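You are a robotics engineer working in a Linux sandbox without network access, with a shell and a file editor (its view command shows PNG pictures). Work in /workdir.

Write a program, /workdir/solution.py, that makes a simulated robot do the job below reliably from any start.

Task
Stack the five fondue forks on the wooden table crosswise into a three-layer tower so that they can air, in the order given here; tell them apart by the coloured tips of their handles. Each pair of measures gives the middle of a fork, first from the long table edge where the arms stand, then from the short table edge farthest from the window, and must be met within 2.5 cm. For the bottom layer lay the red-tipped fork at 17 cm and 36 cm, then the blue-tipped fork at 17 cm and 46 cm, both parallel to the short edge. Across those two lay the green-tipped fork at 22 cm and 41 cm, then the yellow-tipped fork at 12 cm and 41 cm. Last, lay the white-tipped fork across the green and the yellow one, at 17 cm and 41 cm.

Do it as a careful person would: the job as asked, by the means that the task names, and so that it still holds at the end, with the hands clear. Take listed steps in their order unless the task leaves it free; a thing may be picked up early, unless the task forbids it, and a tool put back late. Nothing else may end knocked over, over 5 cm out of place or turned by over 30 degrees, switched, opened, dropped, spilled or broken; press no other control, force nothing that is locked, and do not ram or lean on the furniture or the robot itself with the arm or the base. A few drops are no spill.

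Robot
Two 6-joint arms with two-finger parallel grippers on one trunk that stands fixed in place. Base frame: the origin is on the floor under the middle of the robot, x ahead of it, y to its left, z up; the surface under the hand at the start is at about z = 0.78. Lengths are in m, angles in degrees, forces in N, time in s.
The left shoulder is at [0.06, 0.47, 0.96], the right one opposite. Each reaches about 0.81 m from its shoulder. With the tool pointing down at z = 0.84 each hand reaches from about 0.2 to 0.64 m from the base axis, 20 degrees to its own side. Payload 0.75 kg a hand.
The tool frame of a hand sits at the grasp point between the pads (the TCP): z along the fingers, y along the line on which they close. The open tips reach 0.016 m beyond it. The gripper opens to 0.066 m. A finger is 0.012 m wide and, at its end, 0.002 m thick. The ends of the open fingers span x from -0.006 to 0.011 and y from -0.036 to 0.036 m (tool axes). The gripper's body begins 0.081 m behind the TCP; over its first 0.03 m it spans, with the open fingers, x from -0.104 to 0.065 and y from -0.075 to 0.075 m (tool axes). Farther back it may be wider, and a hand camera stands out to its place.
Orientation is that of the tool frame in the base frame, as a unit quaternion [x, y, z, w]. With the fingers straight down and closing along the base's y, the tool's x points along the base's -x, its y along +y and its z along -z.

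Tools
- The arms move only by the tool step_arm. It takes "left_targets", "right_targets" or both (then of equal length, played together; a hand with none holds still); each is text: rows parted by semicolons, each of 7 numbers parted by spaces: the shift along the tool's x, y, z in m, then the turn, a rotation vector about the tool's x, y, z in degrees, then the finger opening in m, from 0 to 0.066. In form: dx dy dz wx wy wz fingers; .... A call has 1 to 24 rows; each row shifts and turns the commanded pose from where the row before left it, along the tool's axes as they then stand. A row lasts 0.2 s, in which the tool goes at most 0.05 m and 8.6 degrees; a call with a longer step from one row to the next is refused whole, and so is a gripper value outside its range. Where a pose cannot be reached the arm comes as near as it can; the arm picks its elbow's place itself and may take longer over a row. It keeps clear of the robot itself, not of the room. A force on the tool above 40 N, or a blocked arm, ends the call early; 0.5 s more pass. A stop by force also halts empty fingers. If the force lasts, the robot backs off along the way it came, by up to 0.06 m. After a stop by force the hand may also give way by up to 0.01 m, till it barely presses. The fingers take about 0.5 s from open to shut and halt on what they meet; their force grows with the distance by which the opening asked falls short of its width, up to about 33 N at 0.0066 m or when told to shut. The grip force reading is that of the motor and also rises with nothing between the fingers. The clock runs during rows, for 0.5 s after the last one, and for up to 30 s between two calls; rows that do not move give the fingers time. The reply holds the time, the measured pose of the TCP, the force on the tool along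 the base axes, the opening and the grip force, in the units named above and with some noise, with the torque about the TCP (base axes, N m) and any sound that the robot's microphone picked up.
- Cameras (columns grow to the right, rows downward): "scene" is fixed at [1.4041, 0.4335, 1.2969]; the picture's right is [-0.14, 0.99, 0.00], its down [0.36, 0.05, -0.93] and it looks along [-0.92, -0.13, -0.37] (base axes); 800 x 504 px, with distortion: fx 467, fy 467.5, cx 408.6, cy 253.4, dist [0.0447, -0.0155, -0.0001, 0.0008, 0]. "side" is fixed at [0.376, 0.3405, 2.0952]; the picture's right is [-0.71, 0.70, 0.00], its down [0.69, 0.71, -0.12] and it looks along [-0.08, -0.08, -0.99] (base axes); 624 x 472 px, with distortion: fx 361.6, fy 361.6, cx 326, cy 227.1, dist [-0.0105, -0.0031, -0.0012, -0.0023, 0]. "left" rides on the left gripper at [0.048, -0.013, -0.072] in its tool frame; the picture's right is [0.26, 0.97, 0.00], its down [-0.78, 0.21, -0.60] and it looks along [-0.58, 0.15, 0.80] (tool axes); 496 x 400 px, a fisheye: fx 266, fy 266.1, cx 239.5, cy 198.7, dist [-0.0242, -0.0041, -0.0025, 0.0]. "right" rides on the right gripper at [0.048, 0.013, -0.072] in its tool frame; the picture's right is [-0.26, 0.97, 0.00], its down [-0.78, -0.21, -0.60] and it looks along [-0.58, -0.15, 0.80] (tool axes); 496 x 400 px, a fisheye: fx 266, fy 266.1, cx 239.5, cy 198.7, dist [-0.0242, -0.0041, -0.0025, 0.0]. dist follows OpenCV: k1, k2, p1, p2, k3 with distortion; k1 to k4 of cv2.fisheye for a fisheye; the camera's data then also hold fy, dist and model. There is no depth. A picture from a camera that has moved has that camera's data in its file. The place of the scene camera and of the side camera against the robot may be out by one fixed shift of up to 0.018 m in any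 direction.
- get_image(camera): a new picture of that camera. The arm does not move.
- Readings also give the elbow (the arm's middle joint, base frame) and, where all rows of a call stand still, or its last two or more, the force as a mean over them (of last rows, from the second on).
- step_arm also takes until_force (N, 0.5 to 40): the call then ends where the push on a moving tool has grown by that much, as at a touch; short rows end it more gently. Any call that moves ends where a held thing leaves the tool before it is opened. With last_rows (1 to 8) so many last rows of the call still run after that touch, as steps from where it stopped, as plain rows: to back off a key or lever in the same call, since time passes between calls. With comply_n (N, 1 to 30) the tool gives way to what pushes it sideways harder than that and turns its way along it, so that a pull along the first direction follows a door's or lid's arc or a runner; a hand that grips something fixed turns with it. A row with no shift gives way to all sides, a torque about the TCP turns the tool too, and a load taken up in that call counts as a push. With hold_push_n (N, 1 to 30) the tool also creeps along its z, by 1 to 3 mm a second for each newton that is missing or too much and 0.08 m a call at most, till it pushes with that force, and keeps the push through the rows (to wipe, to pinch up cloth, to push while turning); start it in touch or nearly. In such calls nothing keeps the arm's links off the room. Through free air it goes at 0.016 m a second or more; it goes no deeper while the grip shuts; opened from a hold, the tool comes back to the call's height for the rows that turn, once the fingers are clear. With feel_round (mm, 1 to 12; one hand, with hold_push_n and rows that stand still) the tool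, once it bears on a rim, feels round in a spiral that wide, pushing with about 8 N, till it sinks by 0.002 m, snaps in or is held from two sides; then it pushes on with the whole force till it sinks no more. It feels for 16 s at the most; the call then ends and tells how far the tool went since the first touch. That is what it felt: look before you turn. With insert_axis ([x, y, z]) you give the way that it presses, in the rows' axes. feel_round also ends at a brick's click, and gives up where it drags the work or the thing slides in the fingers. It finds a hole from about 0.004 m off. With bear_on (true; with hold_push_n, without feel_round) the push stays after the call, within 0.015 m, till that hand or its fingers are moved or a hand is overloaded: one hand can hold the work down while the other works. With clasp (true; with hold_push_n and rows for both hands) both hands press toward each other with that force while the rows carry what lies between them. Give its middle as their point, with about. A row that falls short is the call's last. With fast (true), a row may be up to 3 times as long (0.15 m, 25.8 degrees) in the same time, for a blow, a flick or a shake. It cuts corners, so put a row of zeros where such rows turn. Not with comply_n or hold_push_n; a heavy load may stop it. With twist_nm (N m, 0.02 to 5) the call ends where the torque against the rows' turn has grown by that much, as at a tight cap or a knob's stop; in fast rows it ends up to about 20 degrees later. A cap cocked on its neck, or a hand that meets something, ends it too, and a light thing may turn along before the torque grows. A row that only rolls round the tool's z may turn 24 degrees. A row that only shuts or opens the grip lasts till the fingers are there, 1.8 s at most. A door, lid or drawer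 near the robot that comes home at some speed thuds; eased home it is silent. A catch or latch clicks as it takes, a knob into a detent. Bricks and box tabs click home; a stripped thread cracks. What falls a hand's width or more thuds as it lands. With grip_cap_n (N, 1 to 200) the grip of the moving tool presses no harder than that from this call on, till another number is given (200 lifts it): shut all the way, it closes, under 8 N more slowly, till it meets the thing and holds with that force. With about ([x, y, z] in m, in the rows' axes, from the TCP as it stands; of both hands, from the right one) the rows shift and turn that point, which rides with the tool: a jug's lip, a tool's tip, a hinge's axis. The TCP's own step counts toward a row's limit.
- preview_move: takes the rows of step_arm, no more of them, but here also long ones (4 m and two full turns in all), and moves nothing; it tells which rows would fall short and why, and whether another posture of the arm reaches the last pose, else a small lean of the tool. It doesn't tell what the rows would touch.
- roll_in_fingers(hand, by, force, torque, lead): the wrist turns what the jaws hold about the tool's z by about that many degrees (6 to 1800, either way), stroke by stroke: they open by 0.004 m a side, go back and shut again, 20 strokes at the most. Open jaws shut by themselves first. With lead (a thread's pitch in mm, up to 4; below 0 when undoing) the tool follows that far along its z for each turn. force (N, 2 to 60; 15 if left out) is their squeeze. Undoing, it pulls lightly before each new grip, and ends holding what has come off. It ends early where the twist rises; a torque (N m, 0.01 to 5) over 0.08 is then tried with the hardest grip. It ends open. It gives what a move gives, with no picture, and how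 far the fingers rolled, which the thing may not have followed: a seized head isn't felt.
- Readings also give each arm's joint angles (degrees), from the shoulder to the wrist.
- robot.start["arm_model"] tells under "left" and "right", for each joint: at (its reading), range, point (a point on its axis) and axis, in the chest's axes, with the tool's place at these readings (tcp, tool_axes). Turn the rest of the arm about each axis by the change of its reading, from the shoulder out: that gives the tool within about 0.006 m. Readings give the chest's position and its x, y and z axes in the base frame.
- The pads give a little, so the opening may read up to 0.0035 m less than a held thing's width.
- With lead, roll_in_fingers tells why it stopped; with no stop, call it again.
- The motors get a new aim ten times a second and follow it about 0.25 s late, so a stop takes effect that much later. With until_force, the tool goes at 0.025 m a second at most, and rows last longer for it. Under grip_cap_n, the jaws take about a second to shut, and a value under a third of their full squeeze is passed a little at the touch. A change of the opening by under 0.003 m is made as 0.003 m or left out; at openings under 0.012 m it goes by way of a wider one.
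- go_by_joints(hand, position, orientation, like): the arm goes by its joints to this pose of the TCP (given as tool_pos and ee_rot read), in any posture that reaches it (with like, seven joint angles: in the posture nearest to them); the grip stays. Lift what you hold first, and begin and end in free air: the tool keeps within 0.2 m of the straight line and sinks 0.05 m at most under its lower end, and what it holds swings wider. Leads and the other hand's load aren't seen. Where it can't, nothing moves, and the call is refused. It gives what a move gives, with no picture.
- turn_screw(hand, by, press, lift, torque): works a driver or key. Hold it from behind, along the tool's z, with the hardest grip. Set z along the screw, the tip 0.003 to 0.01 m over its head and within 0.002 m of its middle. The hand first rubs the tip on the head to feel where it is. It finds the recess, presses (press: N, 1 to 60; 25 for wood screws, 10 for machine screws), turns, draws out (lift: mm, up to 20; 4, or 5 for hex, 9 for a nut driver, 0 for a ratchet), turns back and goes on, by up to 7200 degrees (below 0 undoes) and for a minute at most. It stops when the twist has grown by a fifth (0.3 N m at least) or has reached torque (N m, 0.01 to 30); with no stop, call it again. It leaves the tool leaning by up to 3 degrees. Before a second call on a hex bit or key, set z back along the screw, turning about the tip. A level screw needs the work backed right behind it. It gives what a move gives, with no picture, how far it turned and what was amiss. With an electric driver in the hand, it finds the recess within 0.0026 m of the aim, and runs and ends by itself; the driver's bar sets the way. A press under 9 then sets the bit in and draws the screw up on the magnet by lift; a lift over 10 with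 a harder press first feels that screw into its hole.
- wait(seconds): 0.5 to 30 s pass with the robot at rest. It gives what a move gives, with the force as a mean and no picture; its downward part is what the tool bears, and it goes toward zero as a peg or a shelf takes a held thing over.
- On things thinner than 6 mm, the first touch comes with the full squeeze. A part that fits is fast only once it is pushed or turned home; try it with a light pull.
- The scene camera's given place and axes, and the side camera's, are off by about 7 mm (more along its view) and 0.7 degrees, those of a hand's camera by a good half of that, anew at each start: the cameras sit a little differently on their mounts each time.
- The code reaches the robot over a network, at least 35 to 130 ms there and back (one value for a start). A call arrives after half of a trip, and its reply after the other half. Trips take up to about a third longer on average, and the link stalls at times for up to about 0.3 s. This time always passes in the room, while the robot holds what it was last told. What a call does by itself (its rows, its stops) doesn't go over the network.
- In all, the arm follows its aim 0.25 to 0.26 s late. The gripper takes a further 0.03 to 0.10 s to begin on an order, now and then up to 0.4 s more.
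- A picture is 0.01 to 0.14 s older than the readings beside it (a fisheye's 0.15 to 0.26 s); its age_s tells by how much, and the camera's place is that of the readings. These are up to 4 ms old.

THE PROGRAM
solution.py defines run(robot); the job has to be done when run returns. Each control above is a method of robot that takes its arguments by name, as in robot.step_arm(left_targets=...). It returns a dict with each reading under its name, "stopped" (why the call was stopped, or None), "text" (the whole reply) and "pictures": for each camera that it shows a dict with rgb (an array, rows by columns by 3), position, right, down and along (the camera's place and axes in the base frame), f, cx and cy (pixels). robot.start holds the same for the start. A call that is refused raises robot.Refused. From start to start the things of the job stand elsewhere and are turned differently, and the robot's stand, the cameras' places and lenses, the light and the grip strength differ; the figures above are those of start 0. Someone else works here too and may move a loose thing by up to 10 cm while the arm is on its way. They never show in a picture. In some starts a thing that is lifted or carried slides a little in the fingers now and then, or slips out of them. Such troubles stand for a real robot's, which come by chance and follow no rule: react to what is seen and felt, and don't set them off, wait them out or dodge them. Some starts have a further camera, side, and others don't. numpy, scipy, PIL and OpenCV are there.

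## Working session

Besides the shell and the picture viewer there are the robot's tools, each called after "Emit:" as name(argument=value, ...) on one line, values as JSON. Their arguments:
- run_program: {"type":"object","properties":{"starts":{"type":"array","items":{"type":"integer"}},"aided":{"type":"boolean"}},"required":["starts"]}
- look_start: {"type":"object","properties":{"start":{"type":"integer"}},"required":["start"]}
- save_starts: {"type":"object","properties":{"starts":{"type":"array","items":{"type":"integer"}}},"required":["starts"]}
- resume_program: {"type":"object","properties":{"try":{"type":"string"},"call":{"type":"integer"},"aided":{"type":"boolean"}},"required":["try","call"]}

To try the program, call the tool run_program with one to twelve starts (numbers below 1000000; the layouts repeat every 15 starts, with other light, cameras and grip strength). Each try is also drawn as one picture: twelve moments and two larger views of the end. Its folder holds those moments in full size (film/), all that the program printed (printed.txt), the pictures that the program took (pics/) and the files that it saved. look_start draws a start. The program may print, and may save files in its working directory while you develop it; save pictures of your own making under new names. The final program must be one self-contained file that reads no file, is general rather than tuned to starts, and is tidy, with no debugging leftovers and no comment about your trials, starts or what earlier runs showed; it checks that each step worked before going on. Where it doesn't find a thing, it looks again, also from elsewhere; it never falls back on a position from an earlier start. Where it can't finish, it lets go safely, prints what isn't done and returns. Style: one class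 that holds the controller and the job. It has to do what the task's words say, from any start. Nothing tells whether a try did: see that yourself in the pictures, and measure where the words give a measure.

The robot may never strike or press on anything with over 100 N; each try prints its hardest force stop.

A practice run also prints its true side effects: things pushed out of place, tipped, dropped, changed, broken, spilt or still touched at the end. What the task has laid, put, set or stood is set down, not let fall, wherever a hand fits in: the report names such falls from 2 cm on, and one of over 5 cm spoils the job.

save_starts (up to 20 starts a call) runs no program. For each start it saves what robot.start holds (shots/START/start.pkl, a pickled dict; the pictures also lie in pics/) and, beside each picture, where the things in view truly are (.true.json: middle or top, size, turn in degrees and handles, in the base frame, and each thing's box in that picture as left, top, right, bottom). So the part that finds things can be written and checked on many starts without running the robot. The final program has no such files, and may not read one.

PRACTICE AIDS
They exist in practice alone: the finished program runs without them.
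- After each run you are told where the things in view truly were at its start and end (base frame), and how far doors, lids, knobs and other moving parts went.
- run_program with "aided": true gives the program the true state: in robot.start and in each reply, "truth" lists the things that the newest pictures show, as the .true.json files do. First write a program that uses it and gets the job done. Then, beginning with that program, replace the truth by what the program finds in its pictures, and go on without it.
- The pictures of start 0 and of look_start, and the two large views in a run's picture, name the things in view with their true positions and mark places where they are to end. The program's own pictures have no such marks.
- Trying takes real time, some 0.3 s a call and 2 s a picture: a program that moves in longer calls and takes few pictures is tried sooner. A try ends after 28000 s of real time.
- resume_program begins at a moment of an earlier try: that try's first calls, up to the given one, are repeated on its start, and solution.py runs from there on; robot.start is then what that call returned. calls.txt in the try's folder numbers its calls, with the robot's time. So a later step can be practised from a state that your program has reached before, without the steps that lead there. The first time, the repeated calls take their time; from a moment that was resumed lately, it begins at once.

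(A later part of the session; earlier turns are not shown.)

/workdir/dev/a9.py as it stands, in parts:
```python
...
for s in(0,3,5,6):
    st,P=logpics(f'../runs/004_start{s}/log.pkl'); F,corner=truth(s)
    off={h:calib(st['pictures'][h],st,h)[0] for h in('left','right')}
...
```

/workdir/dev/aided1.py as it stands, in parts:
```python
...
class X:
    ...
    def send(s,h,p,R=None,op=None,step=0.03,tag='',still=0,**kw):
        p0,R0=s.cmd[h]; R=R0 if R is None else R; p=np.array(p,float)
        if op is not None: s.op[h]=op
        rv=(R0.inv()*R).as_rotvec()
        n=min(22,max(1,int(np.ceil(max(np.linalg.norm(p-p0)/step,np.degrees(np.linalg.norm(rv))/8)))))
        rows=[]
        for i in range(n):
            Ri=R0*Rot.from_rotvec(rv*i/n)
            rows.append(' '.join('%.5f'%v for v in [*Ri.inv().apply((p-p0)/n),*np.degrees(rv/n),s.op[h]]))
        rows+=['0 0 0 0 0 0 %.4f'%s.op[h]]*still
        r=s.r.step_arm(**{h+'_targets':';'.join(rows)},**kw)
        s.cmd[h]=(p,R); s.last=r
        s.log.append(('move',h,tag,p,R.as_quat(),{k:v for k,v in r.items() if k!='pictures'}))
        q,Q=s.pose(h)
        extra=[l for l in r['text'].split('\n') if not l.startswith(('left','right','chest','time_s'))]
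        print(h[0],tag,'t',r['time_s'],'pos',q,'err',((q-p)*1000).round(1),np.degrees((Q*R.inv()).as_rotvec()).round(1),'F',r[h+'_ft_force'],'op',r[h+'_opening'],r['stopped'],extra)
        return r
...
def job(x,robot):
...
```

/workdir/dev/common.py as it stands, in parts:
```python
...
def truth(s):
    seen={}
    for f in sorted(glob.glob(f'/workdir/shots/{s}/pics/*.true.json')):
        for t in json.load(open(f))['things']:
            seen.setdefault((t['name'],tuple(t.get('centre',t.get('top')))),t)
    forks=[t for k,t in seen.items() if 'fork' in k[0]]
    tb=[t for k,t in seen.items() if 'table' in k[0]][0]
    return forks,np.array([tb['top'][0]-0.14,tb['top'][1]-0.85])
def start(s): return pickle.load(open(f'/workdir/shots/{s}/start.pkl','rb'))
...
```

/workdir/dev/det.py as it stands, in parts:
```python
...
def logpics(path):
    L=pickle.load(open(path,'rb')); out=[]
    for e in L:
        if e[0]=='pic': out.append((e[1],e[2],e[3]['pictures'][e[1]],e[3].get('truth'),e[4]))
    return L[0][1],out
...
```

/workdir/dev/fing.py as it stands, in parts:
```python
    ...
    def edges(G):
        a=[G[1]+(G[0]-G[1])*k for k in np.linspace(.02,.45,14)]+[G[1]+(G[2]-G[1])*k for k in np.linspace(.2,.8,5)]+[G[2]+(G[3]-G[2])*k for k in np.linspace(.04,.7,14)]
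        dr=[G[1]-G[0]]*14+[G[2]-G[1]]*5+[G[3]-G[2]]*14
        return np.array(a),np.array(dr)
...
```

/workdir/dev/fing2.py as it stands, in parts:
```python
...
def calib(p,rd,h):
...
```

View /workdir/v/o.png

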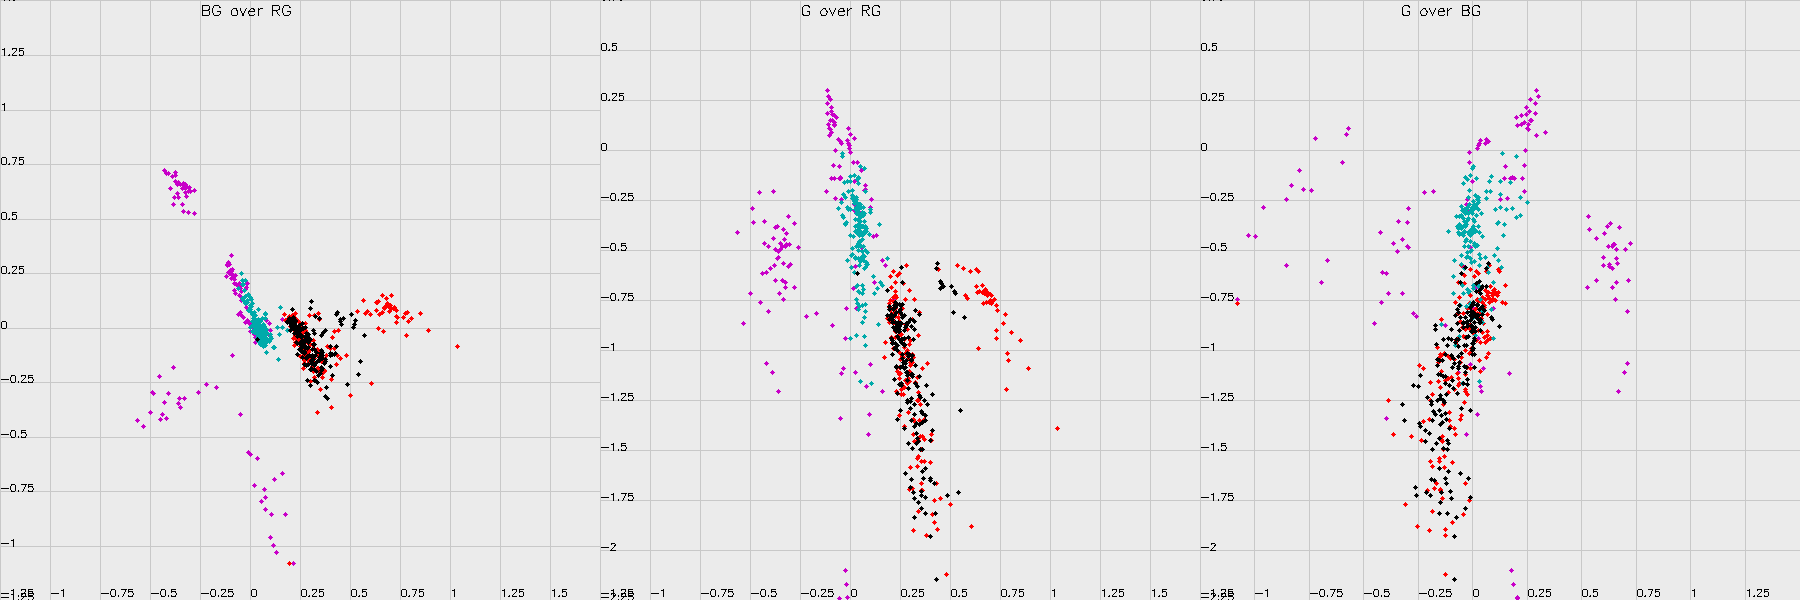

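```bash
cd /workdir/dev; python - <<'EOF'
from det2 import *
for s in range(0,20,2):
    st=start(s); o=[]
    for h in('left','right'):
        p=st['pictures'][h]; yy,xx=np.mgrid[:p['rgb'].shape[0],:p['rgb'].shape[1]]; r=np.hypot(xx-p['cx'],yy-p['cy'])
        g=p['rgb'].max(2).astype(float)
        prof=[np.percentile(g[(r>=k)&(r<k+2)],97) if ((r>=k)&(r<k+2)).any() else 0 for k in range(230,320,2)]
        half=230+2*np.argmax(np.array(prof)<0.5*max(prof)); zero=230+2*np.argmax(np.array(prof)<14)
        o.append((p['rgb'].shape[:2],round(p['f']),round(p['cx']),round(p['cy']),int(half),int(zero),round(half/p['f'],2)))
    print(s,o)
print(st.keys()); print(st['text'][:1500])
EOF
grep -h -o "None \[.*\]\|[0-9] [a-z].* \[.*\]$" ../runs/002_start0/printed.txt | sort | uniq -c | sort -rn | head; head -5 ../runs/002_start0/calls.txt | cut -c1-200
```

```text
0 [((400, 496), 266, 240, 199, 286, 288, np.float64(1.08)), ((400, 496), 266, 240, 199, 286, 288, np.float64(1.08))]
2 [((400, 496), 266, 240, 199, 286, 288, np.float64(1.08)), ((400, 496), 266, 240, 199, 286, 288, np.float64(1.08))]
4 [((400, 496), 266, 240, 199, 286, 288, np.float64(1.08)), ((400, 496), 266, 240, 199, 286, 288, np.float64(1.08))]
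6 [((400, 496), 266, 240, 199, 286, 288, np.float64(1.08)), ((400, 496), 266, 240, 199, 286, 288, np.float64(1.08))]
8 [((400, 496), 266, 240, 199, 286, 288, np.float64(1.08)), ((400, 496), 266, 240, 199, 286, 288, np.float64(1.08))]
10 [((400, 496), 266, 240, 199, 286, 288, np.float64(1.08)), ((400, 496), 266, 240, 199, 286, 288, np.float64(1.08))]
12 [((400, 496), 266, 240, 199, 286, 288, np.float64(1.08)), ((400, 496), 266, 240, 199, 286, 288, np.float64(1.08))]
14 [((400, 496), 266, 240, 199, 286, 288, np.float64(1.08)), ((400, 496), 266, 240, 199, 286, 288, np.float64(1.08))]
16 [((400, 496), 266, 240, 199, 286, 288, np.float64(1.08)), ((400, 496), 266, 240, 199, 288, 288, np.float64(1.08))]
18 [((400, 496), 266, 240, 199, 286, 288, np.float64(1.08)), ((400, 496), 266, 240, 199, 286, 288, np.float64(1.08))]
dict_keys(['stopped', 'text', 'time_s', 'left_tool_pos', 'left_ee_rot', 'left_ft_force', 'left_ft_torque', 'left_opening', 'left_gripper_force', 'left_joint angles', 'left_elbow', 'right_tool_pos', 'right_ee_rot', 'right_ft_force', 'right_ft_torque', 'right_opening', 'right_gripper_force', 'right_joint angles', 'right_elbow', 'chest position', 'chest axes', 'pictures', 'arm_model'])
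time_s: 0.0
left_tool_pos: [0.2856, 0.0497, 1.0632]
left_ee_rot: [0.001, 1.0, 0.007, -0.003]
left_ft_force: [0.3, 0.0, 0.1]
left_ft_torque: [0.02, 0.02, -0.02]
left_opening: 0.066
left_gripper_force: 0.0
left_joint angles: [61.8, 26.2, 0.0, 52.2, -0.1, 102.4, 61.6]
left_elbow: [0.1481, 0.306, 1.203]
right_tool_pos: [0.4201, -0.2733, 1.0434]
right_ee_rot: [-0.001, 1.0, -0.004, -0.004]
right_ft_force: [0.5, -0.1, -0.3]
right_ft_torque: [-0.01, 0.06, -0.01]
right_opening: 0.066
right_gripper_force: 0.0
right_joint angles: [28.7, 10.3, 0.0, 79.9, -0.1, 90.4, 28.6]
right_elbow: [0.1589, -0.4158, 1.2441]
chest position: [-0.0001, -0.0, 0.9599]
chest axes: [[1.0, 0.0, 0.0], [0.0, 1.0, 0.0], [0.0, 0.0, 1.0]]
      1 9 cmd [0.375 0.01  0.78 ] err [-0.3  1.7 47.3] [0.3 0.3 0. ] F [-8.6, 12.2, -2.0] op 0.025 0.0 None []
      1 9 cmd [0.375 0.01  0.78 ] err [ 0.1  1.7 47.1] [0.2 0.2 0. ] F [-10.1, 16.7, -1.6] op 0.0097 33.0 None []
      1 8 t 8.0 cmd [0.341 0.159 0.805] err [ 1.4 -2.5  6.3] [-0.3 -0.2  0. ] F [-1.3, 0.9, 5.2] op 0.03 0.0 None []
      1 8 t 14.3 cmd [0.341 0.159 0.789] err [ 2.4 -3.6  7.2] [-0.5 -0.2  0. ] F [2.2, -3.5, 6.1] op 0.03 0.0 None []
      1 6 t 8.8 cmd [0.341 0.159 0.803] err [ 1.8 -3.1  7.4] [-0.5 -0.3  0. ] F [1.6, -3.1, 7.2] op 0.03 0.0 None []
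      1 6 t 13.6 cmd [0.341 0.159 0.791] err [ 2.1 -3.6  7.3] [-0.5 -0.2  0. ] F [2.1, -1.8, 5.7] op 0.03 0.0 None []
      1 6 cmd [0.375 0.01  0.78 ] err [ 0.   1.9 46.8] [0.3 0.2 0. ] F [-11.4, 17.4, -2.4] op 0.0097 32.9 stopped in row 4 (left hand): the force on the tool changed by as much as was asked; the commanded pose now lies on the row's line, as far along as the tool got []
      1 5 t 5.6 cmd [0.341 0.159 0.812] err [ 1.5 -2.5  7.7] [-0.5 -0.3  0. ] F [3.0, -2.8, 7.0] op 0.03 0.1 None []
      1 5 cmd [0.341 0.159 0.947] err [ 0.7 -0.2  4.7] [-0.5 -0.2 -0.1] F [4.3, -5.1, 5.3] op 0.0659 0.0 None []
      1 4 t 9.6 cmd [0.341 0.159 0.801] err [ 1.5 -2.9  6.8] [-0.3 -0.2  0. ] F [-0.4, 0.1, 4.8] op 0.03 0.0 None []
1 1.2 s step_arm
2 1.3 s get_image
3 2.5 s step_arm
4 3.6 s step_arm
5 3.7 s get_image
```

```bash
cd /workdir/dev; cat > main.py <<'EOF'
"""Stack five fondue forks crosswise into a three-layer tower on the wooden table.

The hand cameras measure the table's edges, which gives the goals and also the
error of each arm's joint readings. Each fork is then found by its handle and
coloured tip, taken under the camera's eye, laid by touch and checked in a picture.

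A hand's pose is [x, y, z, yaw, roll, pitch] of the point between its fingertips;
yaw points from a held fork's handle to its tines. Lengths in m, angles in degrees.
"""
from types import SimpleNamespace

import cv2
import numpy as np
from scipy import ndimage
from scipy.optimize import least_squares
from scipy.spatial.transform import Rotation

# The steps in their order: distance from the long edge and from the short edge,
# direction against the short edge, and the height at which the handle comes to lie.
STEPS = {
    "red": (0.17, 0.36, 0, 0.005),
    "blue": (0.17, 0.46, 0, 0.005),
    "green": (0.22, 0.41, 90, 0.009),
    "yellow": (0.12, 0.41, 90, 0.015),
    "white": (0.17, 0.41, 0, 0.019),
}
ORDER = list(STEPS)
TABLE = 0.78

# A fork: places along it from its middle, and the handle's radius.
TIP_END, HANDLE_BACK, HANDLE_FRONT, GRIP = -0.12, -0.108, -0.032, -0.07
RADIUS = 0.005
LYING = TABLE + RADIUS
# Tips against the table's wood, as log(R/G) and log(B/G), and the scatter of each.
TINTS = {
    "red": ((0.70, 0.08), (0.25, 0.25)),
    "blue": ((-0.36, 0.62), (0.25, 0.28)),
    "green": ((-0.42, -0.32), (0.25, 0.30)),
    "yellow": ((0.07, -0.85), (0.22, 0.48)),
    "white": ((-0.09, 0.27), (0.10, 0.15)),
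}

# The robot. Points of the hand are in the tool frame.
SHOULDER = {"left": np.array([0.06, 0.47, 0.96]), "right": np.array([0.06, -0.47, 0.96])}
PARK = {"left": np.array([0.32, 0.36, 1.0, 0, 0, 0]), "right": np.array([0.32, -0.36, 1.0, 0, 0, 0])}
DOWN = Rotation.from_quat([0, 1, 0, 0])
PAD = np.array([0.002, 0, 0.011])
WRIST = np.array([0, 0, -0.2])
BODY = np.array([[x, y, -0.081] for x in (-0.104, 0.065) for y in (-0.075, 0.075)])
EASY_REACH, FULL_REACH = 0.54, 0.58
PLATFORM_FRONT = 0.2
WIDE = 0.066
CARRY = 0.835
JOINT_DOUBT = np.array([1.5, 1.5, 0.01, 1.5, 3.0, 3.0, 4.0])
# One finger as its camera sees it (y from the inner face): its outline near the tip,
# and the hulls of its blade and its knuckle.
OUTLINE = np.array([[-0.0065, 0, -0.0105], [-0.0016, 0, 0.0157], [0.0088, 0, 0.0158], [0.016, 0.0212, -0.0255]])
BLADE = np.array([[-0.0016, 0, 0.0157], [0.0088, 0, 0.0158], [0.0088, 0.002, 0.0158], [0.0195, 0.03, -0.042],
                  [-0.0165, 0, -0.064], [0.017, 0, -0.03], [0, 0.05, -0.075], [-0.0165, 0, -0.075]])
KNUCKLE = np.array([[0.0163 + 0.0112 * np.cos(a), y, -0.05 + 0.0112 * np.sin(a)]
                    for a in np.radians(range(0, 360, 30)) for y in (0, 0.026)]
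                   + [[-0.007, 0.048, -0.06], [-0.01, 0, -0.07], [-0.01, 0.048, -0.07]])


class ForkTower:
    """The controller of both arms, the vision and the job."""

    def __init__(self, robot):
        self.robot = robot
        self.state = robot.start
        self.model = robot.start["arm_model"]
        self.chest = np.array(robot.start["chest position"])
        self.offsets = {hand: np.zeros(7) for hand in SHOULDER}
        self.command = {hand: self.reading(hand) for hand in SHOULDER}
        self.opening = dict.fromkeys(SHOULDER, WIDE)
        self.mount = {hand: self.find_mount(hand, robot.start["pictures"][hand]) for hand in SHOULDER}
        self.hand = None                          # the hand at work; the other is parked
        self.table = np.array([0.25, -0.45, 0.0])  # corner and direction, till measured
        self.surveys = []
        self.forks = {}
        self.level = dict.fromkeys(ORDER, LYING)
        self.laid = 0

    # ------------------------------------------------------------------ geometry

    @staticmethod
    def along(yaw):
        return np.array([np.cos(np.radians(yaw)), np.sin(np.radians(yaw)), 0.0])

    @staticmethod
    def bearing(vector):
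        return np.degrees(np.arctan2(vector[1], vector[0]))

    @staticmethod
    def wrap(angle):
        return (angle + 180) % 360 - 180

    @staticmethod
    def turn(pose):
        return Rotation.from_euler("ZXY", pose[..., 3:], degrees=True) * DOWN

    def as_pose(self, hand, pad, turn):
        """The pose with its yaw counted the way that the wrist can turn."""
        yaw, roll, pitch = (turn * DOWN.inv()).as_euler("ZXY", degrees=True)
        heading = self.bearing(pad + turn.apply(WRIST - PAD) - SHOULDER[hand])
        return np.r_[pad, heading + self.wrap(yaw - heading), roll, pitch]

    def on_table(self, from_long, from_short, z, yaw=0):
        """A fork's place, or a hand's, measured from the table's two edges."""
        x, y, skew = self.table
        middle = [x, y, z] + from_long * self.along(skew) + from_short * self.along(skew + 90)
        return SimpleNamespace(middle=middle, yaw=yaw + skew)

    def goal(self, colour):
        from_long, from_short, yaw, height = STEPS[colour]
        return self.on_table(from_long, from_short, TABLE + height, yaw)

    def spine(self, fork):
        return fork.middle + np.linspace(TIP_END, -TIP_END, 41)[:, None] * self.along(fork.yaw)

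    def gap(self, points, fork):
        """The least distance, seen from above, from these points to a fork."""
        return np.linalg.norm((np.atleast_2d(points)[:, None] - self.spine(fork))[..., :2], axis=2).min()

    def near(self, fork, place, distance, angle):
        return (np.linalg.norm((fork.middle - place.middle)[:2]) < distance
                and abs(self.wrap(fork.yaw - place.yaw)) < angle)

    # ------------------------------------------------------------------ arms

    def chain(self, hand, joints):
        """How far these joint angles turn and shift the tool from the arm model's posture."""
        model = self.model[hand]
        turns = Rotation.from_rotvec(np.radians(joints - model["at"])[:, None] * model["axis"]).as_matrix()
        turn, shift = np.eye(3), np.zeros(3)
        for step, point in zip(turns, model["point"] + self.chest):
            turn, shift = turn @ step, shift + turn @ (point - step @ point)
        return turn, shift

    def error(self, hand, joints):
        """The turn and shift that take the hand from where it is read to where it is."""
        read_turn, read_shift = self.chain(hand, joints)
        true_turn, true_shift = self.chain(hand, joints + self.offsets[hand])
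        turn = true_turn @ read_turn.T
        return turn, true_shift - turn @ read_shift

    def joints(self, hand):
        return np.array(self.state[hand + "_joint angles"])

    def reading(self, hand):
        turn = Rotation.from_quat(self.state[hand + "_ee_rot"])
        return self.as_pose(hand, self.state[hand + "_tool_pos"] + turn.apply(PAD), turn)

    def pose(self, hand):
        read = self.reading(hand)
        turn, shift = self.error(hand, self.joints(hand))
        return self.as_pose(hand, turn @ read[:3] + shift, Rotation.from_matrix(turn) * self.turn(read))

    def aim(self, hand, goal):
        """The command that would bring a frictionless arm to this pose."""
        turn, _ = self.error(hand, self.joints(hand))
        pad = goal[:3] + (self.reading(hand) - self.pose(hand))[:3]
        return self.as_pose(hand, pad, Rotation.from_matrix(turn.T) * self.turn(goal))

    def drive(self, hand, command, opening=None, step=0.03):
        """Takes the commanded pose straight to a new one and lets the arm come to rest."""
        if opening is not None:
            self.opening[hand] = opening
        way = command - self.command[hand]
        count = int(max(np.linalg.norm(way[:3]) / step, np.linalg.norm(way[3:]) / 7)) + 1
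        poses = np.vstack([np.linspace(self.command[hand], command, count + 1), command, command])
        turns = self.turn(poses)
        shifts = turns[:-1].inv().apply(np.diff(poses[:, :3] - turns.apply(PAD), axis=0))
        twists = (turns[:-1].inv() * turns[1:]).as_rotvec(degrees=True)
        rows = [" ".join(f"{v:.6f}" for v in (*shift, *twist, self.opening[hand]))
                for shift, twist in zip(shifts, twists)]
        for first in range(0, len(rows), 24):
            self.state = self.robot.step_arm(**{hand + "_targets": ";".join(rows[first:first + 24])})
            if self.state["stopped"]:
                self.command[hand] = self.reading(hand)
                raise InterruptedError(self.state["stopped"])
        self.command[hand] = command

    def fingers(self, hand, opening):
        self.drive(hand, self.command[hand], opening)

    def nudge(self, hand, way, step=0.01):
        self.drive(hand, self.command[hand] + np.pad(way, (0, 6 - len(way))), step=step)

    def settle(self, hand, goal, within=0.002):
        """Works off what friction leaves between the hand and a nearby pose."""
        slack = np.array([0.03, 0.03, 0.035, 6, 6, 6])
        for _ in range(4):
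            miss = goal - self.pose(hand)
            miss[3] = self.wrap(miss[3])
            if np.linalg.norm(miss[:3]) < within and np.linalg.norm(miss[3:]) < 1.5:
                return
            aim = self.aim(hand, goal)
            self.drive(hand, np.clip(self.command[hand] + miss, aim - slack, aim + slack), step=0.015)

    def rise(self, hand, height):
        """Goes straight up till the fingertips are at this height."""
        for _ in range(3):
            short = height - self.pose(hand)[2]
            if short < 0.008:
                return
            self.nudge(hand, [0, 0, short], step=0.015)

    def lower(self, hand, goal):
        """Sinks in short steps to this pose or to a touch; tells how far above it that ended."""
        pressed = 0.0
        for _ in range(10):
            miss = goal - self.pose(hand)
            above = -miss[2]
            if above < -0.002 or pressed > (0.002 if above < 0.005 else 0.012):
                break
            sink = np.clip(above - 0.004, 0.003, 0.012)
            self.nudge(hand, [*(miss[:2] * (above > 0.012)), -sink], step=0.004)
            went = above - (self.pose(hand)[2] - goal[2])
            pressed = pressed + sink - went if went < 0.5 * sink else 0.0
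        self.nudge(hand, [0, 0, pressed + 0.002])
        return self.pose(hand)[2] - goal[2]

    def travel(self, hand, goal, opening=WIDE):
        """Takes an empty hand to a pose above the things, after the other has made room."""
        if self.hand not in (None, hand):
            self.travel(self.hand, PARK[self.hand])
        self.hand = hand
        self.rise(hand, TABLE + 0.07)
        self.drive(hand, self.aim(hand, goal), opening, step=0.04)

    def holds(self, hand):
        return self.opening[hand] == 0 and self.state[hand + "_opening"] > 0.0015

    def strain(self, hand, poses):
        """What each pose costs: lean and a stretched arm; no end of it if out of reach or at the platform."""
        turns = self.turn(poses)
        reach = np.linalg.norm(poses[:, :3] + turns.apply(WRIST - PAD) - SHOULDER[hand], axis=1)
        rear = poses[:, 0] + (turns.as_matrix()[:, 0] @ (BODY - PAD).T).min(axis=1)
        cost = (poses[:, 4] / 10) ** 2 + (poses[:, 5] / 8) ** 2 + (np.maximum(reach - EASY_REACH, 0) / 0.02) ** 2
        return np.where((reach < FULL_REACH) & (rear > PLATFORM_FRONT), cost, np.inf)

    def route(self, source, target, grip=GRIP):
        """The easiest way for one hand to bring a fork from one place to another."""
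        rolls, pitches = np.meshgrid(np.arange(-22, 23, 2.0), np.arange(-20, 25, 2.0))
        best = SimpleNamespace(cost=np.inf)
        for hand in SHOULDER:
            poses, costs = [], []
            for place, dislike in ((source, 20), (target, 0)):
                pad = place.middle + grip * self.along(place.yaw)
                pose = np.c_[np.tile([*pad, place.yaw], (rolls.size, 1)), rolls.ravel(), pitches.ravel()]
                cost = self.strain(hand, pose).reshape(rolls.shape) + dislike * (abs(rolls) > 12)
                poses.append(pose.reshape(*rolls.shape, 6)[np.arange(len(cost)), cost.argmin(axis=1)])
                costs.append(cost.min(axis=1))
            total = costs[0] + costs[1]
            if total.min() < best.cost:
                pick, place = (pose[total.argmin()] for pose in poses)
                best = SimpleNamespace(cost=total.min(), hand=hand, grip=grip, pick=pick, place=place)
        return best

    # ------------------------------------------------------------------ cameras

    @staticmethod
    def project(picture, points):
        """Where points, given in a fisheye camera's axes, lie in its picture."""
        off_axis = np.hypot(points[..., 0], points[..., 1]) + 1e-9
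        angle = np.arctan2(off_axis, points[..., 2])
        bent = angle * np.polyval([*picture["dist"][3::-1], 1], angle ** 2)
        flat = points[..., :2] * (bent / off_axis)[..., None]
        return (flat * [picture["f"], picture["fy"]] + [picture["cx"], picture["cy"]]).astype(np.float32)

    @staticmethod
    def axes(picture):
        return Rotation.from_matrix(np.array([picture[k] for k in ("right", "down", "along")]).T).as_matrix()

    def both_fingers(self, hand, points):
        spread = points + [0, self.state[hand + "_opening"] / 2, 0]
        return np.stack([spread * [1, -1, 1], spread])

    def find_mount(self, hand, picture):
        """The camera's axes and place on the hand, the place set right by the fingers' outline."""
        tool = Rotation.from_quat(self.state[hand + "_ee_rot"]).as_matrix()
        axes = tool.T @ self.axes(picture)
        given = tool.T @ (np.array(picture["position"]) - self.state[hand + "_tool_pos"])
        spans = (np.linspace(0, 0.95, 12), np.linspace(0.15, 0.85, 8), np.linspace(0.04, 0.7, 14))
        edge, ahead = (self.both_fingers(hand, np.vstack(
            [a + (span + extra)[:, None] * (b - a) for a, b, span in zip(OUTLINE, OUTLINE[1:], spans)]))
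            for extra in (0, 0.01))
        tangent = self.project(picture, (ahead - given) @ axes) - self.project(picture, (edge - given) @ axes)
        outward = tangent[..., ::-1] * [[[-1, 1]], [[1, -1]]] / np.linalg.norm(tangent, axis=2, keepdims=True)
        light = cv2.GaussianBlur(picture["rgb"][..., 0].astype(np.float32), (0, 0), 1.0) + 25
        place = given
        for pitch, count, width, image in ((0.0015, 12, 3, np.log(light)), (0.0005, 5, 1.5, light),
                                           (0.0002, 4, 1, light)):
            trials = place + pitch * (np.indices([2 * count + 1] * 3).reshape(3, -1).T - count)
            pixels = self.project(picture, (edge - trials[:, None, None]) @ axes)
            outer, inner = (ndimage.map_coordinates(image, (pixels + side * outward).T[::-1], order=1, mode="nearest")
                            for side in (width, -width))
            place = trials[(outer - inner).mean(axis=(0, 1)).argmax()]
        return SimpleNamespace(axes=axes, place=place, shift=place - given)

    def look(self, hand):
        """A hand camera's picture as tints against the wood, with the fingers blanked."""
        picture = self.robot.get_image(camera=hand)["pictures"][hand]
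        mount = self.mount[hand]
        rgb = cv2.GaussianBlur(picture["rgb"].astype(np.float32), (0, 0), 0.6)
        hidden = np.zeros(rgb.shape[:2], np.uint8)
        for hull in (*self.both_fingers(hand, BLADE), *self.both_fingers(hand, KNUCKLE)):
            pixels = self.project(picture, (hull - mount.place) @ mount.axes)
            cv2.fillConvexPoly(hidden, cv2.convexHull(pixels.round().astype(np.int32)), 1)
        rows, columns = np.indices(hidden.shape)
        shown = cv2.dilate(hidden, np.ones((5, 5), np.uint8)) == 0
        shown &= np.hypot(columns - picture["cx"], rows - picture["cy"]) < 1.04 * picture["f"]
        red, green, blue = np.log(rgb + 12).transpose(2, 0, 1)
        tints = np.dstack([red - green, blue - green, green])
        warmth = rgb[..., 0] - rgb[..., 2]
        tints -= np.median(tints[shown & (warmth >= np.percentile(warmth[shown], 60))], axis=0)
        tints[~shown] = np.nan
        axes = self.axes(picture)
        return self.locate(SimpleNamespace(
            hand=hand, picture=picture, tints=tints, joints=self.joints(hand), pad=self.reading(hand)[:3],
            read_axes=axes, read_eye=picture["position"] + axes @ mount.axes.T @ mount.shift))

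    def locate(self, view):
        """Gives a view its camera's true place, as far as the arm's error is known."""
        turn, shift = self.error(view.hand, view.joints)
        view.axes, view.eye = turn @ view.read_axes, turn @ view.read_eye + shift
        view.stray = turn @ view.pad + shift - view.pad
        return view

    def sample(self, view, points):
        """The tints at a grid of points; NaN where hidden or seen too aslant."""
        rays = points - view.eye
        pixels = self.project(view.picture, rays @ view.axes)
        tints = cv2.remap(view.tints, pixels, None, cv2.INTER_LINEAR, borderValue=[np.nan] * 3)
        tints[np.hypot(rays[..., 0], rays[..., 1]) > -2 * rays[..., 2]] = np.nan
        return tints

    @staticmethod
    def is_wood(tints):
        return (abs(tints[..., 0]) < 0.13) & (abs(tints[..., 1]) < 0.17) & (tints[..., 2] > -1.3)

    @staticmethod
    def cast(eye, rays, z):
        return eye + rays * ((z - eye[2]) / rays[..., 2:])

    # ------------------------------------------------------------------ the table

    def edge_rays(self, view, edge, window):
        """Camera rays to the long (0) or short (1) edge, sought this far around where it is thought to be."""
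        inward, lengthwise = self.along(self.table[2] + 90 * edge), self.along(self.table[2] + 90 - 90 * edge)
        stations, depths = np.arange(-window, 1.0, 0.006), np.arange(-window, window + 0.02, 0.0005)
        grid = [*self.table[:2], TABLE] + stations[:, None, None] * lengthwise + depths[:, None] * inward
        tints = self.sample(view, grid)
        wood = ndimage.binary_opening(self.is_wood(tints), np.ones((1, 24)))
        first = wood.argmax(axis=1)
        rows = np.flatnonzero((first >= 8) & np.isfinite(tints[np.arange(len(first)), first - 8, 0]))
        lengths, found = stations[rows], depths[first[rows]]
        best = np.zeros(len(rows), bool)
        for slope in np.arange(-0.4, 0.4, 0.008) if len(rows) else ():
            across = found - slope * lengths
            agree = abs(across - across[:, None]) < 0.0015
            best = max(best, agree[agree.sum(axis=1).argmax()], key=np.sum)
        rows = rows[best] if best.sum() >= 10 else rows[:0]
        return (grid[rows, first[rows]] - view.eye) @ view.axes

    def adjust(self):
        """Fits the table's corner and direction and the joints' offsets to all edges seen."""
        def misfit(values):
            self.table, self.offsets = values[:3], {"left": values[3:10], "right": values[10:]}
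            terms = [[self.table[2] / 1.5], *(offsets / JOINT_DOUBT for offsets in self.offsets.values())]
            for view in self.surveys:
                terms.append(self.locate(view).stray / [0.008, 0.008, 0.004])
                for edge, rays in enumerate(view.edges):
                    points = self.cast(view.eye, rays @ view.axes.T, TABLE)
                    off = (points - [*self.table[:2], 0]) @ self.along(self.table[2] + 90 * edge)
                    blur = 0.003 * np.sum((points - view.eye) ** 2, axis=1) / (view.eye[2] - TABLE)
                    terms.append(off / blur * np.sqrt(4 / max(len(rays), 1)))
            return np.concatenate(terms)

        start = np.r_[self.table, self.offsets["left"], self.offsets["right"]]
        misfit(least_squares(misfit, start, x_scale=np.r_[0.01, 0.01, np.ones(15)], loss="soft_l1").x)

    def survey(self, hand, pose, window):
        """Looks at the table's edges from a pose; tells which of the two showed."""
        self.travel(hand, np.array(pose, float))
        view = self.look(hand)
        view.edges = [self.edge_rays(view, edge, window) for edge in (0, 1)]
        self.surveys.append(view)
        self.adjust()
        return [len(rays) > 0 for rays in view.edges]

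    def measure_table(self):
        """Measures the corner away from the window, which is on the robot's right."""
        self.travel("left", PARK["left"])
        for pose in ((0.37, -0.42, 1.0, 90, 0, 15), (0.40, -0.50, 1.05, 70, 0, 20), (0.42, -0.32, 1.05, 45, 0, 20)):
            if all(self.survey("right", pose, 0.2)):
                break
        else:
            raise RuntimeError("the table's corner was not found")
        for hand, from_long, from_short, height, yaw, pitch in (
                ("right", 0.10, 0.06, 0.09, 90, 10), ("right", 0.13, 0.02, 0.08, 0, 0),
                ("right", 0.16, 0.30, 0.22, 90, 10), ("right", 0.09, 0.38, 0.08, 90, 0),
                ("left", 0.13, 0.70, 0.22, 0, 20), ("left", 0.09, 0.68, 0.08, 80, 0),
                ("left", 0.16, 0.56, 0.22, 80, 10), ("left", 0.09, 0.52, 0.08, 80, 0)):
            place = self.on_table(from_long, from_short, TABLE + height, yaw)
            self.survey(hand, [max(place.middle[0], 0.3), *place.middle[1:], place.yaw, 0, pitch], 0.05)
        for hand, edge in (("right", 0), ("right", 1), ("left", 0)):
            if sum(view.hand == hand and len(view.edges[edge]) > 0 for view in self.surveys) < 2:
                raise RuntimeError("the table's edges could not be measured")
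        for view in sorted(self.surveys, key=lambda view: -view.eye[2]):
            self.note(view)

    # ------------------------------------------------------------------ finding forks

    def bars(self, view):
        """Points and directions where a reddish bar of a handle's width lies, the plainest first."""
        cell = 0.002
        half = int(min(0.36, 2 * (view.eye[2] - LYING)) / cell)
        grid = [*view.eye[:2], LYING] + cell * (np.indices((2 * half, 2 * half, 1))[..., 0].transpose(1, 2, 0)
                                                 - [half, half, 0])
        redness = self.sample(view, grid)[..., 0]
        layers = cv2.GaussianBlur(np.dstack([np.nan_to_num(redness).clip(-0.05, 0.4), np.isfinite(redness)]), (0, 0), 0.7)
        best, yaws = np.zeros(redness.shape), np.zeros(redness.shape)
        for yaw in range(0, 180, 6):
            dx, dy, _ = self.along(yaw)
            line = np.zeros((17, 17), np.float32)
            line[tuple(np.rint(8 + np.outer([dx, dy], np.linspace(-7, 7, 29))).astype(int))] = 1
            total, shown = cv2.split(cv2.filter2D(layers, -1, line / line.sum()))
            mean = np.where(shown > 0.3, total / (shown + 1e-3), 1)
            flanks = [cv2.warpAffine(mean, np.float32([[1, 0, side * dx], [0, 1, -side * dy]]), mean.shape, borderValue=1)
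                      for side in (5.5, -5.5)]
            score = np.where(shown > 0.9, mean - np.maximum(*flanks), 0)
            yaws[score > best], best = yaw, np.maximum(best, score)
        peaks = np.argwhere((best == ndimage.maximum_filter(best, 9)) & (best > 0.1))
        return [(grid[i, j], yaws[i, j]) for i, j in sorted(peaks, key=lambda peak: -best[tuple(peak)])[:30]]

    def trace(self, view, point, yaw):
        """Follows a bar to its two ends; gives a strip of tints along it, or None if it is no handle."""
        lengths, widths = np.arange(-130, 131) * 0.001, np.arange(-24, 25) * 0.0005
        for last in (False, False, True):
            ahead, aside = self.along(yaw), self.along(yaw + 90)
            strip = self.sample(view, point + lengths[:, None, None] * ahead + widths[:, None] * aside)
            redness = np.nan_to_num(strip[..., 0]).clip(max=0.4)
            core = abs(lengths) < 0.014
            centre = redness[:, abs(widths) < 0.0032].mean(axis=1)
            high, low = np.percentile(centre[core], 35), np.median(redness[core][:, abs(widths) > 0.009])
            runs, _ = ndimage.label(ndimage.binary_closing(centre > (high + low) / 2, np.ones(5)))
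            if high - low < 0.1 or not runs[core].any():
                return None
            run = np.flatnonzero(runs == np.bincount(runs[core])[1:].argmax() + 1)
            if not 30 <= len(run) <= 115:
                return None
            weights = (((redness[run[3:-3]] - low) / (high - low) - 0.25).clip(0, 0.5) * (abs(widths) < 0.01))
            breadth = weights.sum(axis=1) * 0.001
            plain = abs(breadth - np.median(breadth)) < 0.2 * np.median(breadth)
            if plain.sum() < 12:
                return None
            if not last:
                slope, offset = np.polyfit(lengths[run[3:-3]][plain], weights[plain] @ widths / weights[plain].sum(axis=1), 1)
                halfway = lengths[run].mean()
                point = point + halfway * ahead + (offset + slope * halfway) * aside
                yaw += np.degrees(np.arctan(slope))
        if not 0.007 < np.median(breadth) < 0.016:
            return None
        return SimpleNamespace(strip=strip, first=run[0], last=run[-1], yaw=yaw,
                               ends=point + lengths[run[[0, -1]], None] * ahead)

    @staticmethod
    def tip_colour(strip, end):
        """The colour of the tip that lies before this row of a handle's strip, and the doubt in it."""
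        def tint(first, last, columns=slice(20, 29)):
            return strip[max(end + first, 0):max(end + last, 1), columns].mean(axis=(0, 1))

        outside, inside, handle = tint(-8, -3), tint(3, 9), tint(16, 26)
        doubts = {colour: np.linalg.norm(((inside if colour == "red" else outside)[:2] - mean) / scatter)
                  for colour, (mean, scatter) in TINTS.items()}
        beside = np.fmax(tint(-8, -3, slice(0, 6)), tint(-8, -3, slice(-6, None)))
        rims = np.minimum(tint(-8, -3, slice(18, 21)), tint(-8, -3, slice(28, 31)))
        if not (outside[2] > handle[2] + 0.7 and rims[1] > 0.13 and outside[2] > beside[2] + 0.03):
            del doubts["white"]
        if not (inside[0] > handle[0] + 0.2 and np.isfinite(outside[0])):
            del doubts["red"]
        colour = min(doubts, key=lambda colour: np.nan_to_num(doubts[colour], nan=9))
        return colour, np.nan_to_num(doubts[colour], nan=9)

    def handles(self, view):
        """The handles with a coloured tip in a view, by colour."""
        found, traced = {}, []
        for point, yaw in self.bars(view):
            if any(np.linalg.norm(point - spine, axis=1).min() < 0.007 for spine in traced):
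                continue
            bar = self.trace(view, point, yaw)
            if bar is None:
                continue
            traced.append(np.linspace(*bar.ends, 30))
            readings = []
            for strip, first, last, ends in ((bar.strip, bar.first, bar.last, bar.ends),
                                             (bar.strip[::-1], 260 - bar.last, 260 - bar.first, bar.ends[::-1])):
                colour, doubt = self.tip_colour(strip, first)
                whole = np.isfinite(strip[last:last + 5, 20:29]).all()
                readings.append(SimpleNamespace(colour=colour, doubt=doubt, whole=whole, rays=ends - view.eye,
                                                eye=view.eye))
            handle = min(readings, key=lambda reading: (reading.doubt > 1, reading.colour == "white", reading.doubt))
            if handle.doubt < 1 and (handle.colour not in found or handle.doubt < found[handle.colour].doubt):
                found[handle.colour] = handle
        return found

    def fork_at(self, handle, z):
        """Where a fork lies if its handle is at this height; None if the handle's length is wrong for that."""
        back, front = self.cast(handle.eye, handle.rays, z)
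        yaw = self.bearing(front - back)
        ahead = self.along(yaw)
        slants = handle.rays @ ahead / np.linalg.norm(np.cross(handle.rays, ahead), axis=1)
        if handle.colour == "red":
            middle = back + (RADIUS * abs(slants[0]) - TIP_END) * ahead
        else:
            middle = back - (RADIUS * slants[0] + HANDLE_BACK) * ahead
        excess = (front - middle) @ ahead - RADIUS * abs(slants[1]) - HANDLE_FRONT
        if excess > 0.022 or (handle.whole and excess < -0.03):
            return None
        return SimpleNamespace(middle=middle, yaw=yaw)

    def note(self, view):
        """Takes the forks in a view into the record; gives their colours."""
        seen = set()
        for colour, handle in self.handles(view).items():
            fork = self.fork_at(handle, self.level[colour])
            known = self.forks.get(colour)
            if fork and (known is None or self.near(fork, known, 0.14, 181)):
                self.forks[colour] = fork
                seen.add(colour)
        return seen

    def view_from(self, hand, pose):
        self.travel(hand, np.array(pose, float))
        return self.note(self.look(hand))

    def search(self, colour):
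        """Looks over the table for a fork, first around where it last was."""
        known = self.forks.pop(colour, None)
        last = (known or self.goal(colour)).middle
        outlooks = [(hand, [x, side * y, 0.98, yaw, 0, 15])
                    for hand, side in (("left", 1), ("right", -1))
                    for x, y, yaw in ((0.36, 0.04, 0), (0.36, 0.2, 0), (0.36, 0.36, 0),
                                      (0.42, 0.1, -70 * side), (0.46, 0.26, -70 * side), (0.5, 0.42, -70 * side))]
        for hand, pose in sorted(outlooks, key=lambda outlook: np.linalg.norm(outlook[1][:2] - last[:2])):
            if colour in self.view_from(hand, pose):
                return
        raise RuntimeError(f"the {colour}-tipped fork was not found")

    # ------------------------------------------------------------------ handling forks

    def backed(self, pose, distance):
        return np.r_[pose[:3] - self.turn(pose).apply([0, 0, distance]), pose[3:]]

    def room(self, colour, pose):
        """How wide the fingers may open here without meeting another fork."""
        gaps = [self.gap(pose[:3], fork) for other, fork in self.forks.items()
                if other != colour and abs(np.sin(np.radians(fork.yaw - pose[3]))) < 0.9]
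        return float(np.clip(min(gaps, default=1) - 0.003, 0.02, 0.034))

    def in_hand(self, hand, colour):
        """The held fork's middle and direction in the hand's axes, if its tip is in view."""
        pose = self.pose(hand)
        handle = self.handles(self.look(hand)).get(colour)
        if handle is None:
            return None
        handle.whole = False
        fork = self.fork_at(handle, pose[2])
        if fork is None or self.gap(pose[:3], fork) > 0.008:
            return None
        return (pose[:3] - fork.middle) @ self.along(fork.yaw)

    def take(self, colour, route):
        """Picks a fork up; False if it is no longer where the route has it or the fingers miss it."""
        hand, pick = route.hand, route.pick.copy()
        for distance in (0.1, 0.035):
            expected = self.forks[colour]
            outlook = self.backed(pick, distance)
            outlook[:3] += (GRIP - 0.005 - route.grip) * self.along(pick[3])
            if distance > 0.05:
                self.travel(hand, outlook)
            else:
                self.settle(hand, outlook, 0.004)
            if colour not in self.note(self.look(hand)):
                self.search(colour)
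                return False
            fork = self.forks[colour]
            if not self.near(fork, expected, 0.02, 10):
                return False
            pick[:4] = *(fork.middle + route.grip * self.along(fork.yaw)), fork.yaw
        self.fingers(hand, self.room(colour, pick))
        self.settle(hand, self.backed(pick, 0.02))
        if self.lower(hand, pick) > 0.006:
            return False
        self.fingers(hand, 0)
        if self.holds(hand):
            self.rise(hand, max(CARRY, pick[2] + 0.03))
        if not self.holds(hand):
            self.level[colour] = LYING
            self.fingers(hand, 0.02)
        return self.holds(hand)

    def release(self, hand, opening):
        self.fingers(hand, opening)
        self.rise(hand, self.pose(hand)[2] + 0.035)

    def put(self, colour, route, target):
        """Carries the held fork to a place and sets it down there."""
        hand, place = route.hand, route.place.copy()
        self.forks[colour] = target
        self.drive(hand, self.aim(hand, np.r_[place[:2], CARRY, place[3:]]), step=0.025)
        if not self.holds(hand):
            raise InterruptedError("the fork left the fingers")
        grip = self.in_hand(hand, colour)
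        if grip is not None:
            place[:3] = target.middle + grip * self.along(target.yaw)
        above = place + [0, 0, 0.018, 0, 0, 0]
        self.drive(hand, self.aim(hand, above), step=0.01)
        self.settle(hand, above)
        self.lower(hand, place)
        self.level[colour] = target.middle[2]
        self.release(hand, self.room(colour, place))

    def recover(self, colour):
        """After a move was cut short: sets down what is still held and gets the hand clear."""
        hand = self.hand
        if self.holds(hand):
            self.lower(hand, np.r_[self.pose(hand)[:2], LYING, self.pose(hand)[3:]])
        if self.opening[hand] == 0:
            pose = self.pose(hand)
            self.level[colour] = LYING
            self.forks[colour] = SimpleNamespace(middle=np.r_[pose[:2], LYING] - GRIP * self.along(pose[3]), yaw=pose[3])
            self.release(hand, 0.024)

    def free_place(self, colour, clear_of_tower):
        """A bare place to which a fork can be brought now, and from which it can go on to its goal."""
        fork, goal = self.forks[colour], self.goal(colour)
        others = [known for other, known in self.forks.items() if other != colour]
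        others += [self.goal(other) for other in ORDER] * clear_of_tower
        best = (np.inf, None, None)
        for from_long in (0.15, 0.19, 0.23, 0.27):
            for from_short in np.arange(0.12, 0.95, 0.02):
                place = self.on_table(from_long, from_short, LYING, STEPS[colour][2])
                spine = self.spine(place)
                if any(self.gap(spine, other) < 0.04 for other in others):
                    continue
                ground = spine[:, None] + np.outer([-0.015, 0, 0.015], self.along(place.yaw + 90)) - [0, 0, RADIUS]
                bare = np.any([self.is_wood(self.sample(view, ground)) for view in self.surveys], axis=0)
                cost = 200 * (1 - bare.mean()) + 10 * np.linalg.norm(place.middle - fork.middle)
                for grip, extra in ((GRIP, 0), (HANDLE_FRONT - 0.01, 10)):
                    if cost + extra < best[0]:
                        route = self.route(fork, place, grip)
                        total = cost + extra + route.cost + min(self.route(place, goal).cost, 30)
                        if total < best[0]:
                            best = (total, route, place)
        if best[1] is None:
            raise RuntimeError(f"the {colour}-tipped fork is out of reach")
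        return best[1:]

    # ------------------------------------------------------------------ the job

    def in_the_way(self, colour):
        """A later fork that has to make room first, the topmost."""
        spine = self.spine(self.goal(colour))
        for other in reversed(ORDER[self.laid + 1:]):
            if other in self.forks and (self.level[other] > LYING or self.gap(spine, self.forks[other]) < 0.015):
                return other
        return None

    def inspect(self):
        """Looks at the forks laid so far and counts back to the first that is not in its place."""
        unseen = set(ORDER[:self.laid])
        outlooks = [("right", 0.12, 0.30, 70), ("left", 0.07, 0.44, 0), ("right", 0.15, 0.28, 100),
                    ("right", 0.07, 0.38, 0), ("left", 0.10, 0.46, 40)]
        for hand, from_long, from_short, yaw in sorted(outlooks, key=lambda outlook: outlook[0] != self.hand):
            if unseen:
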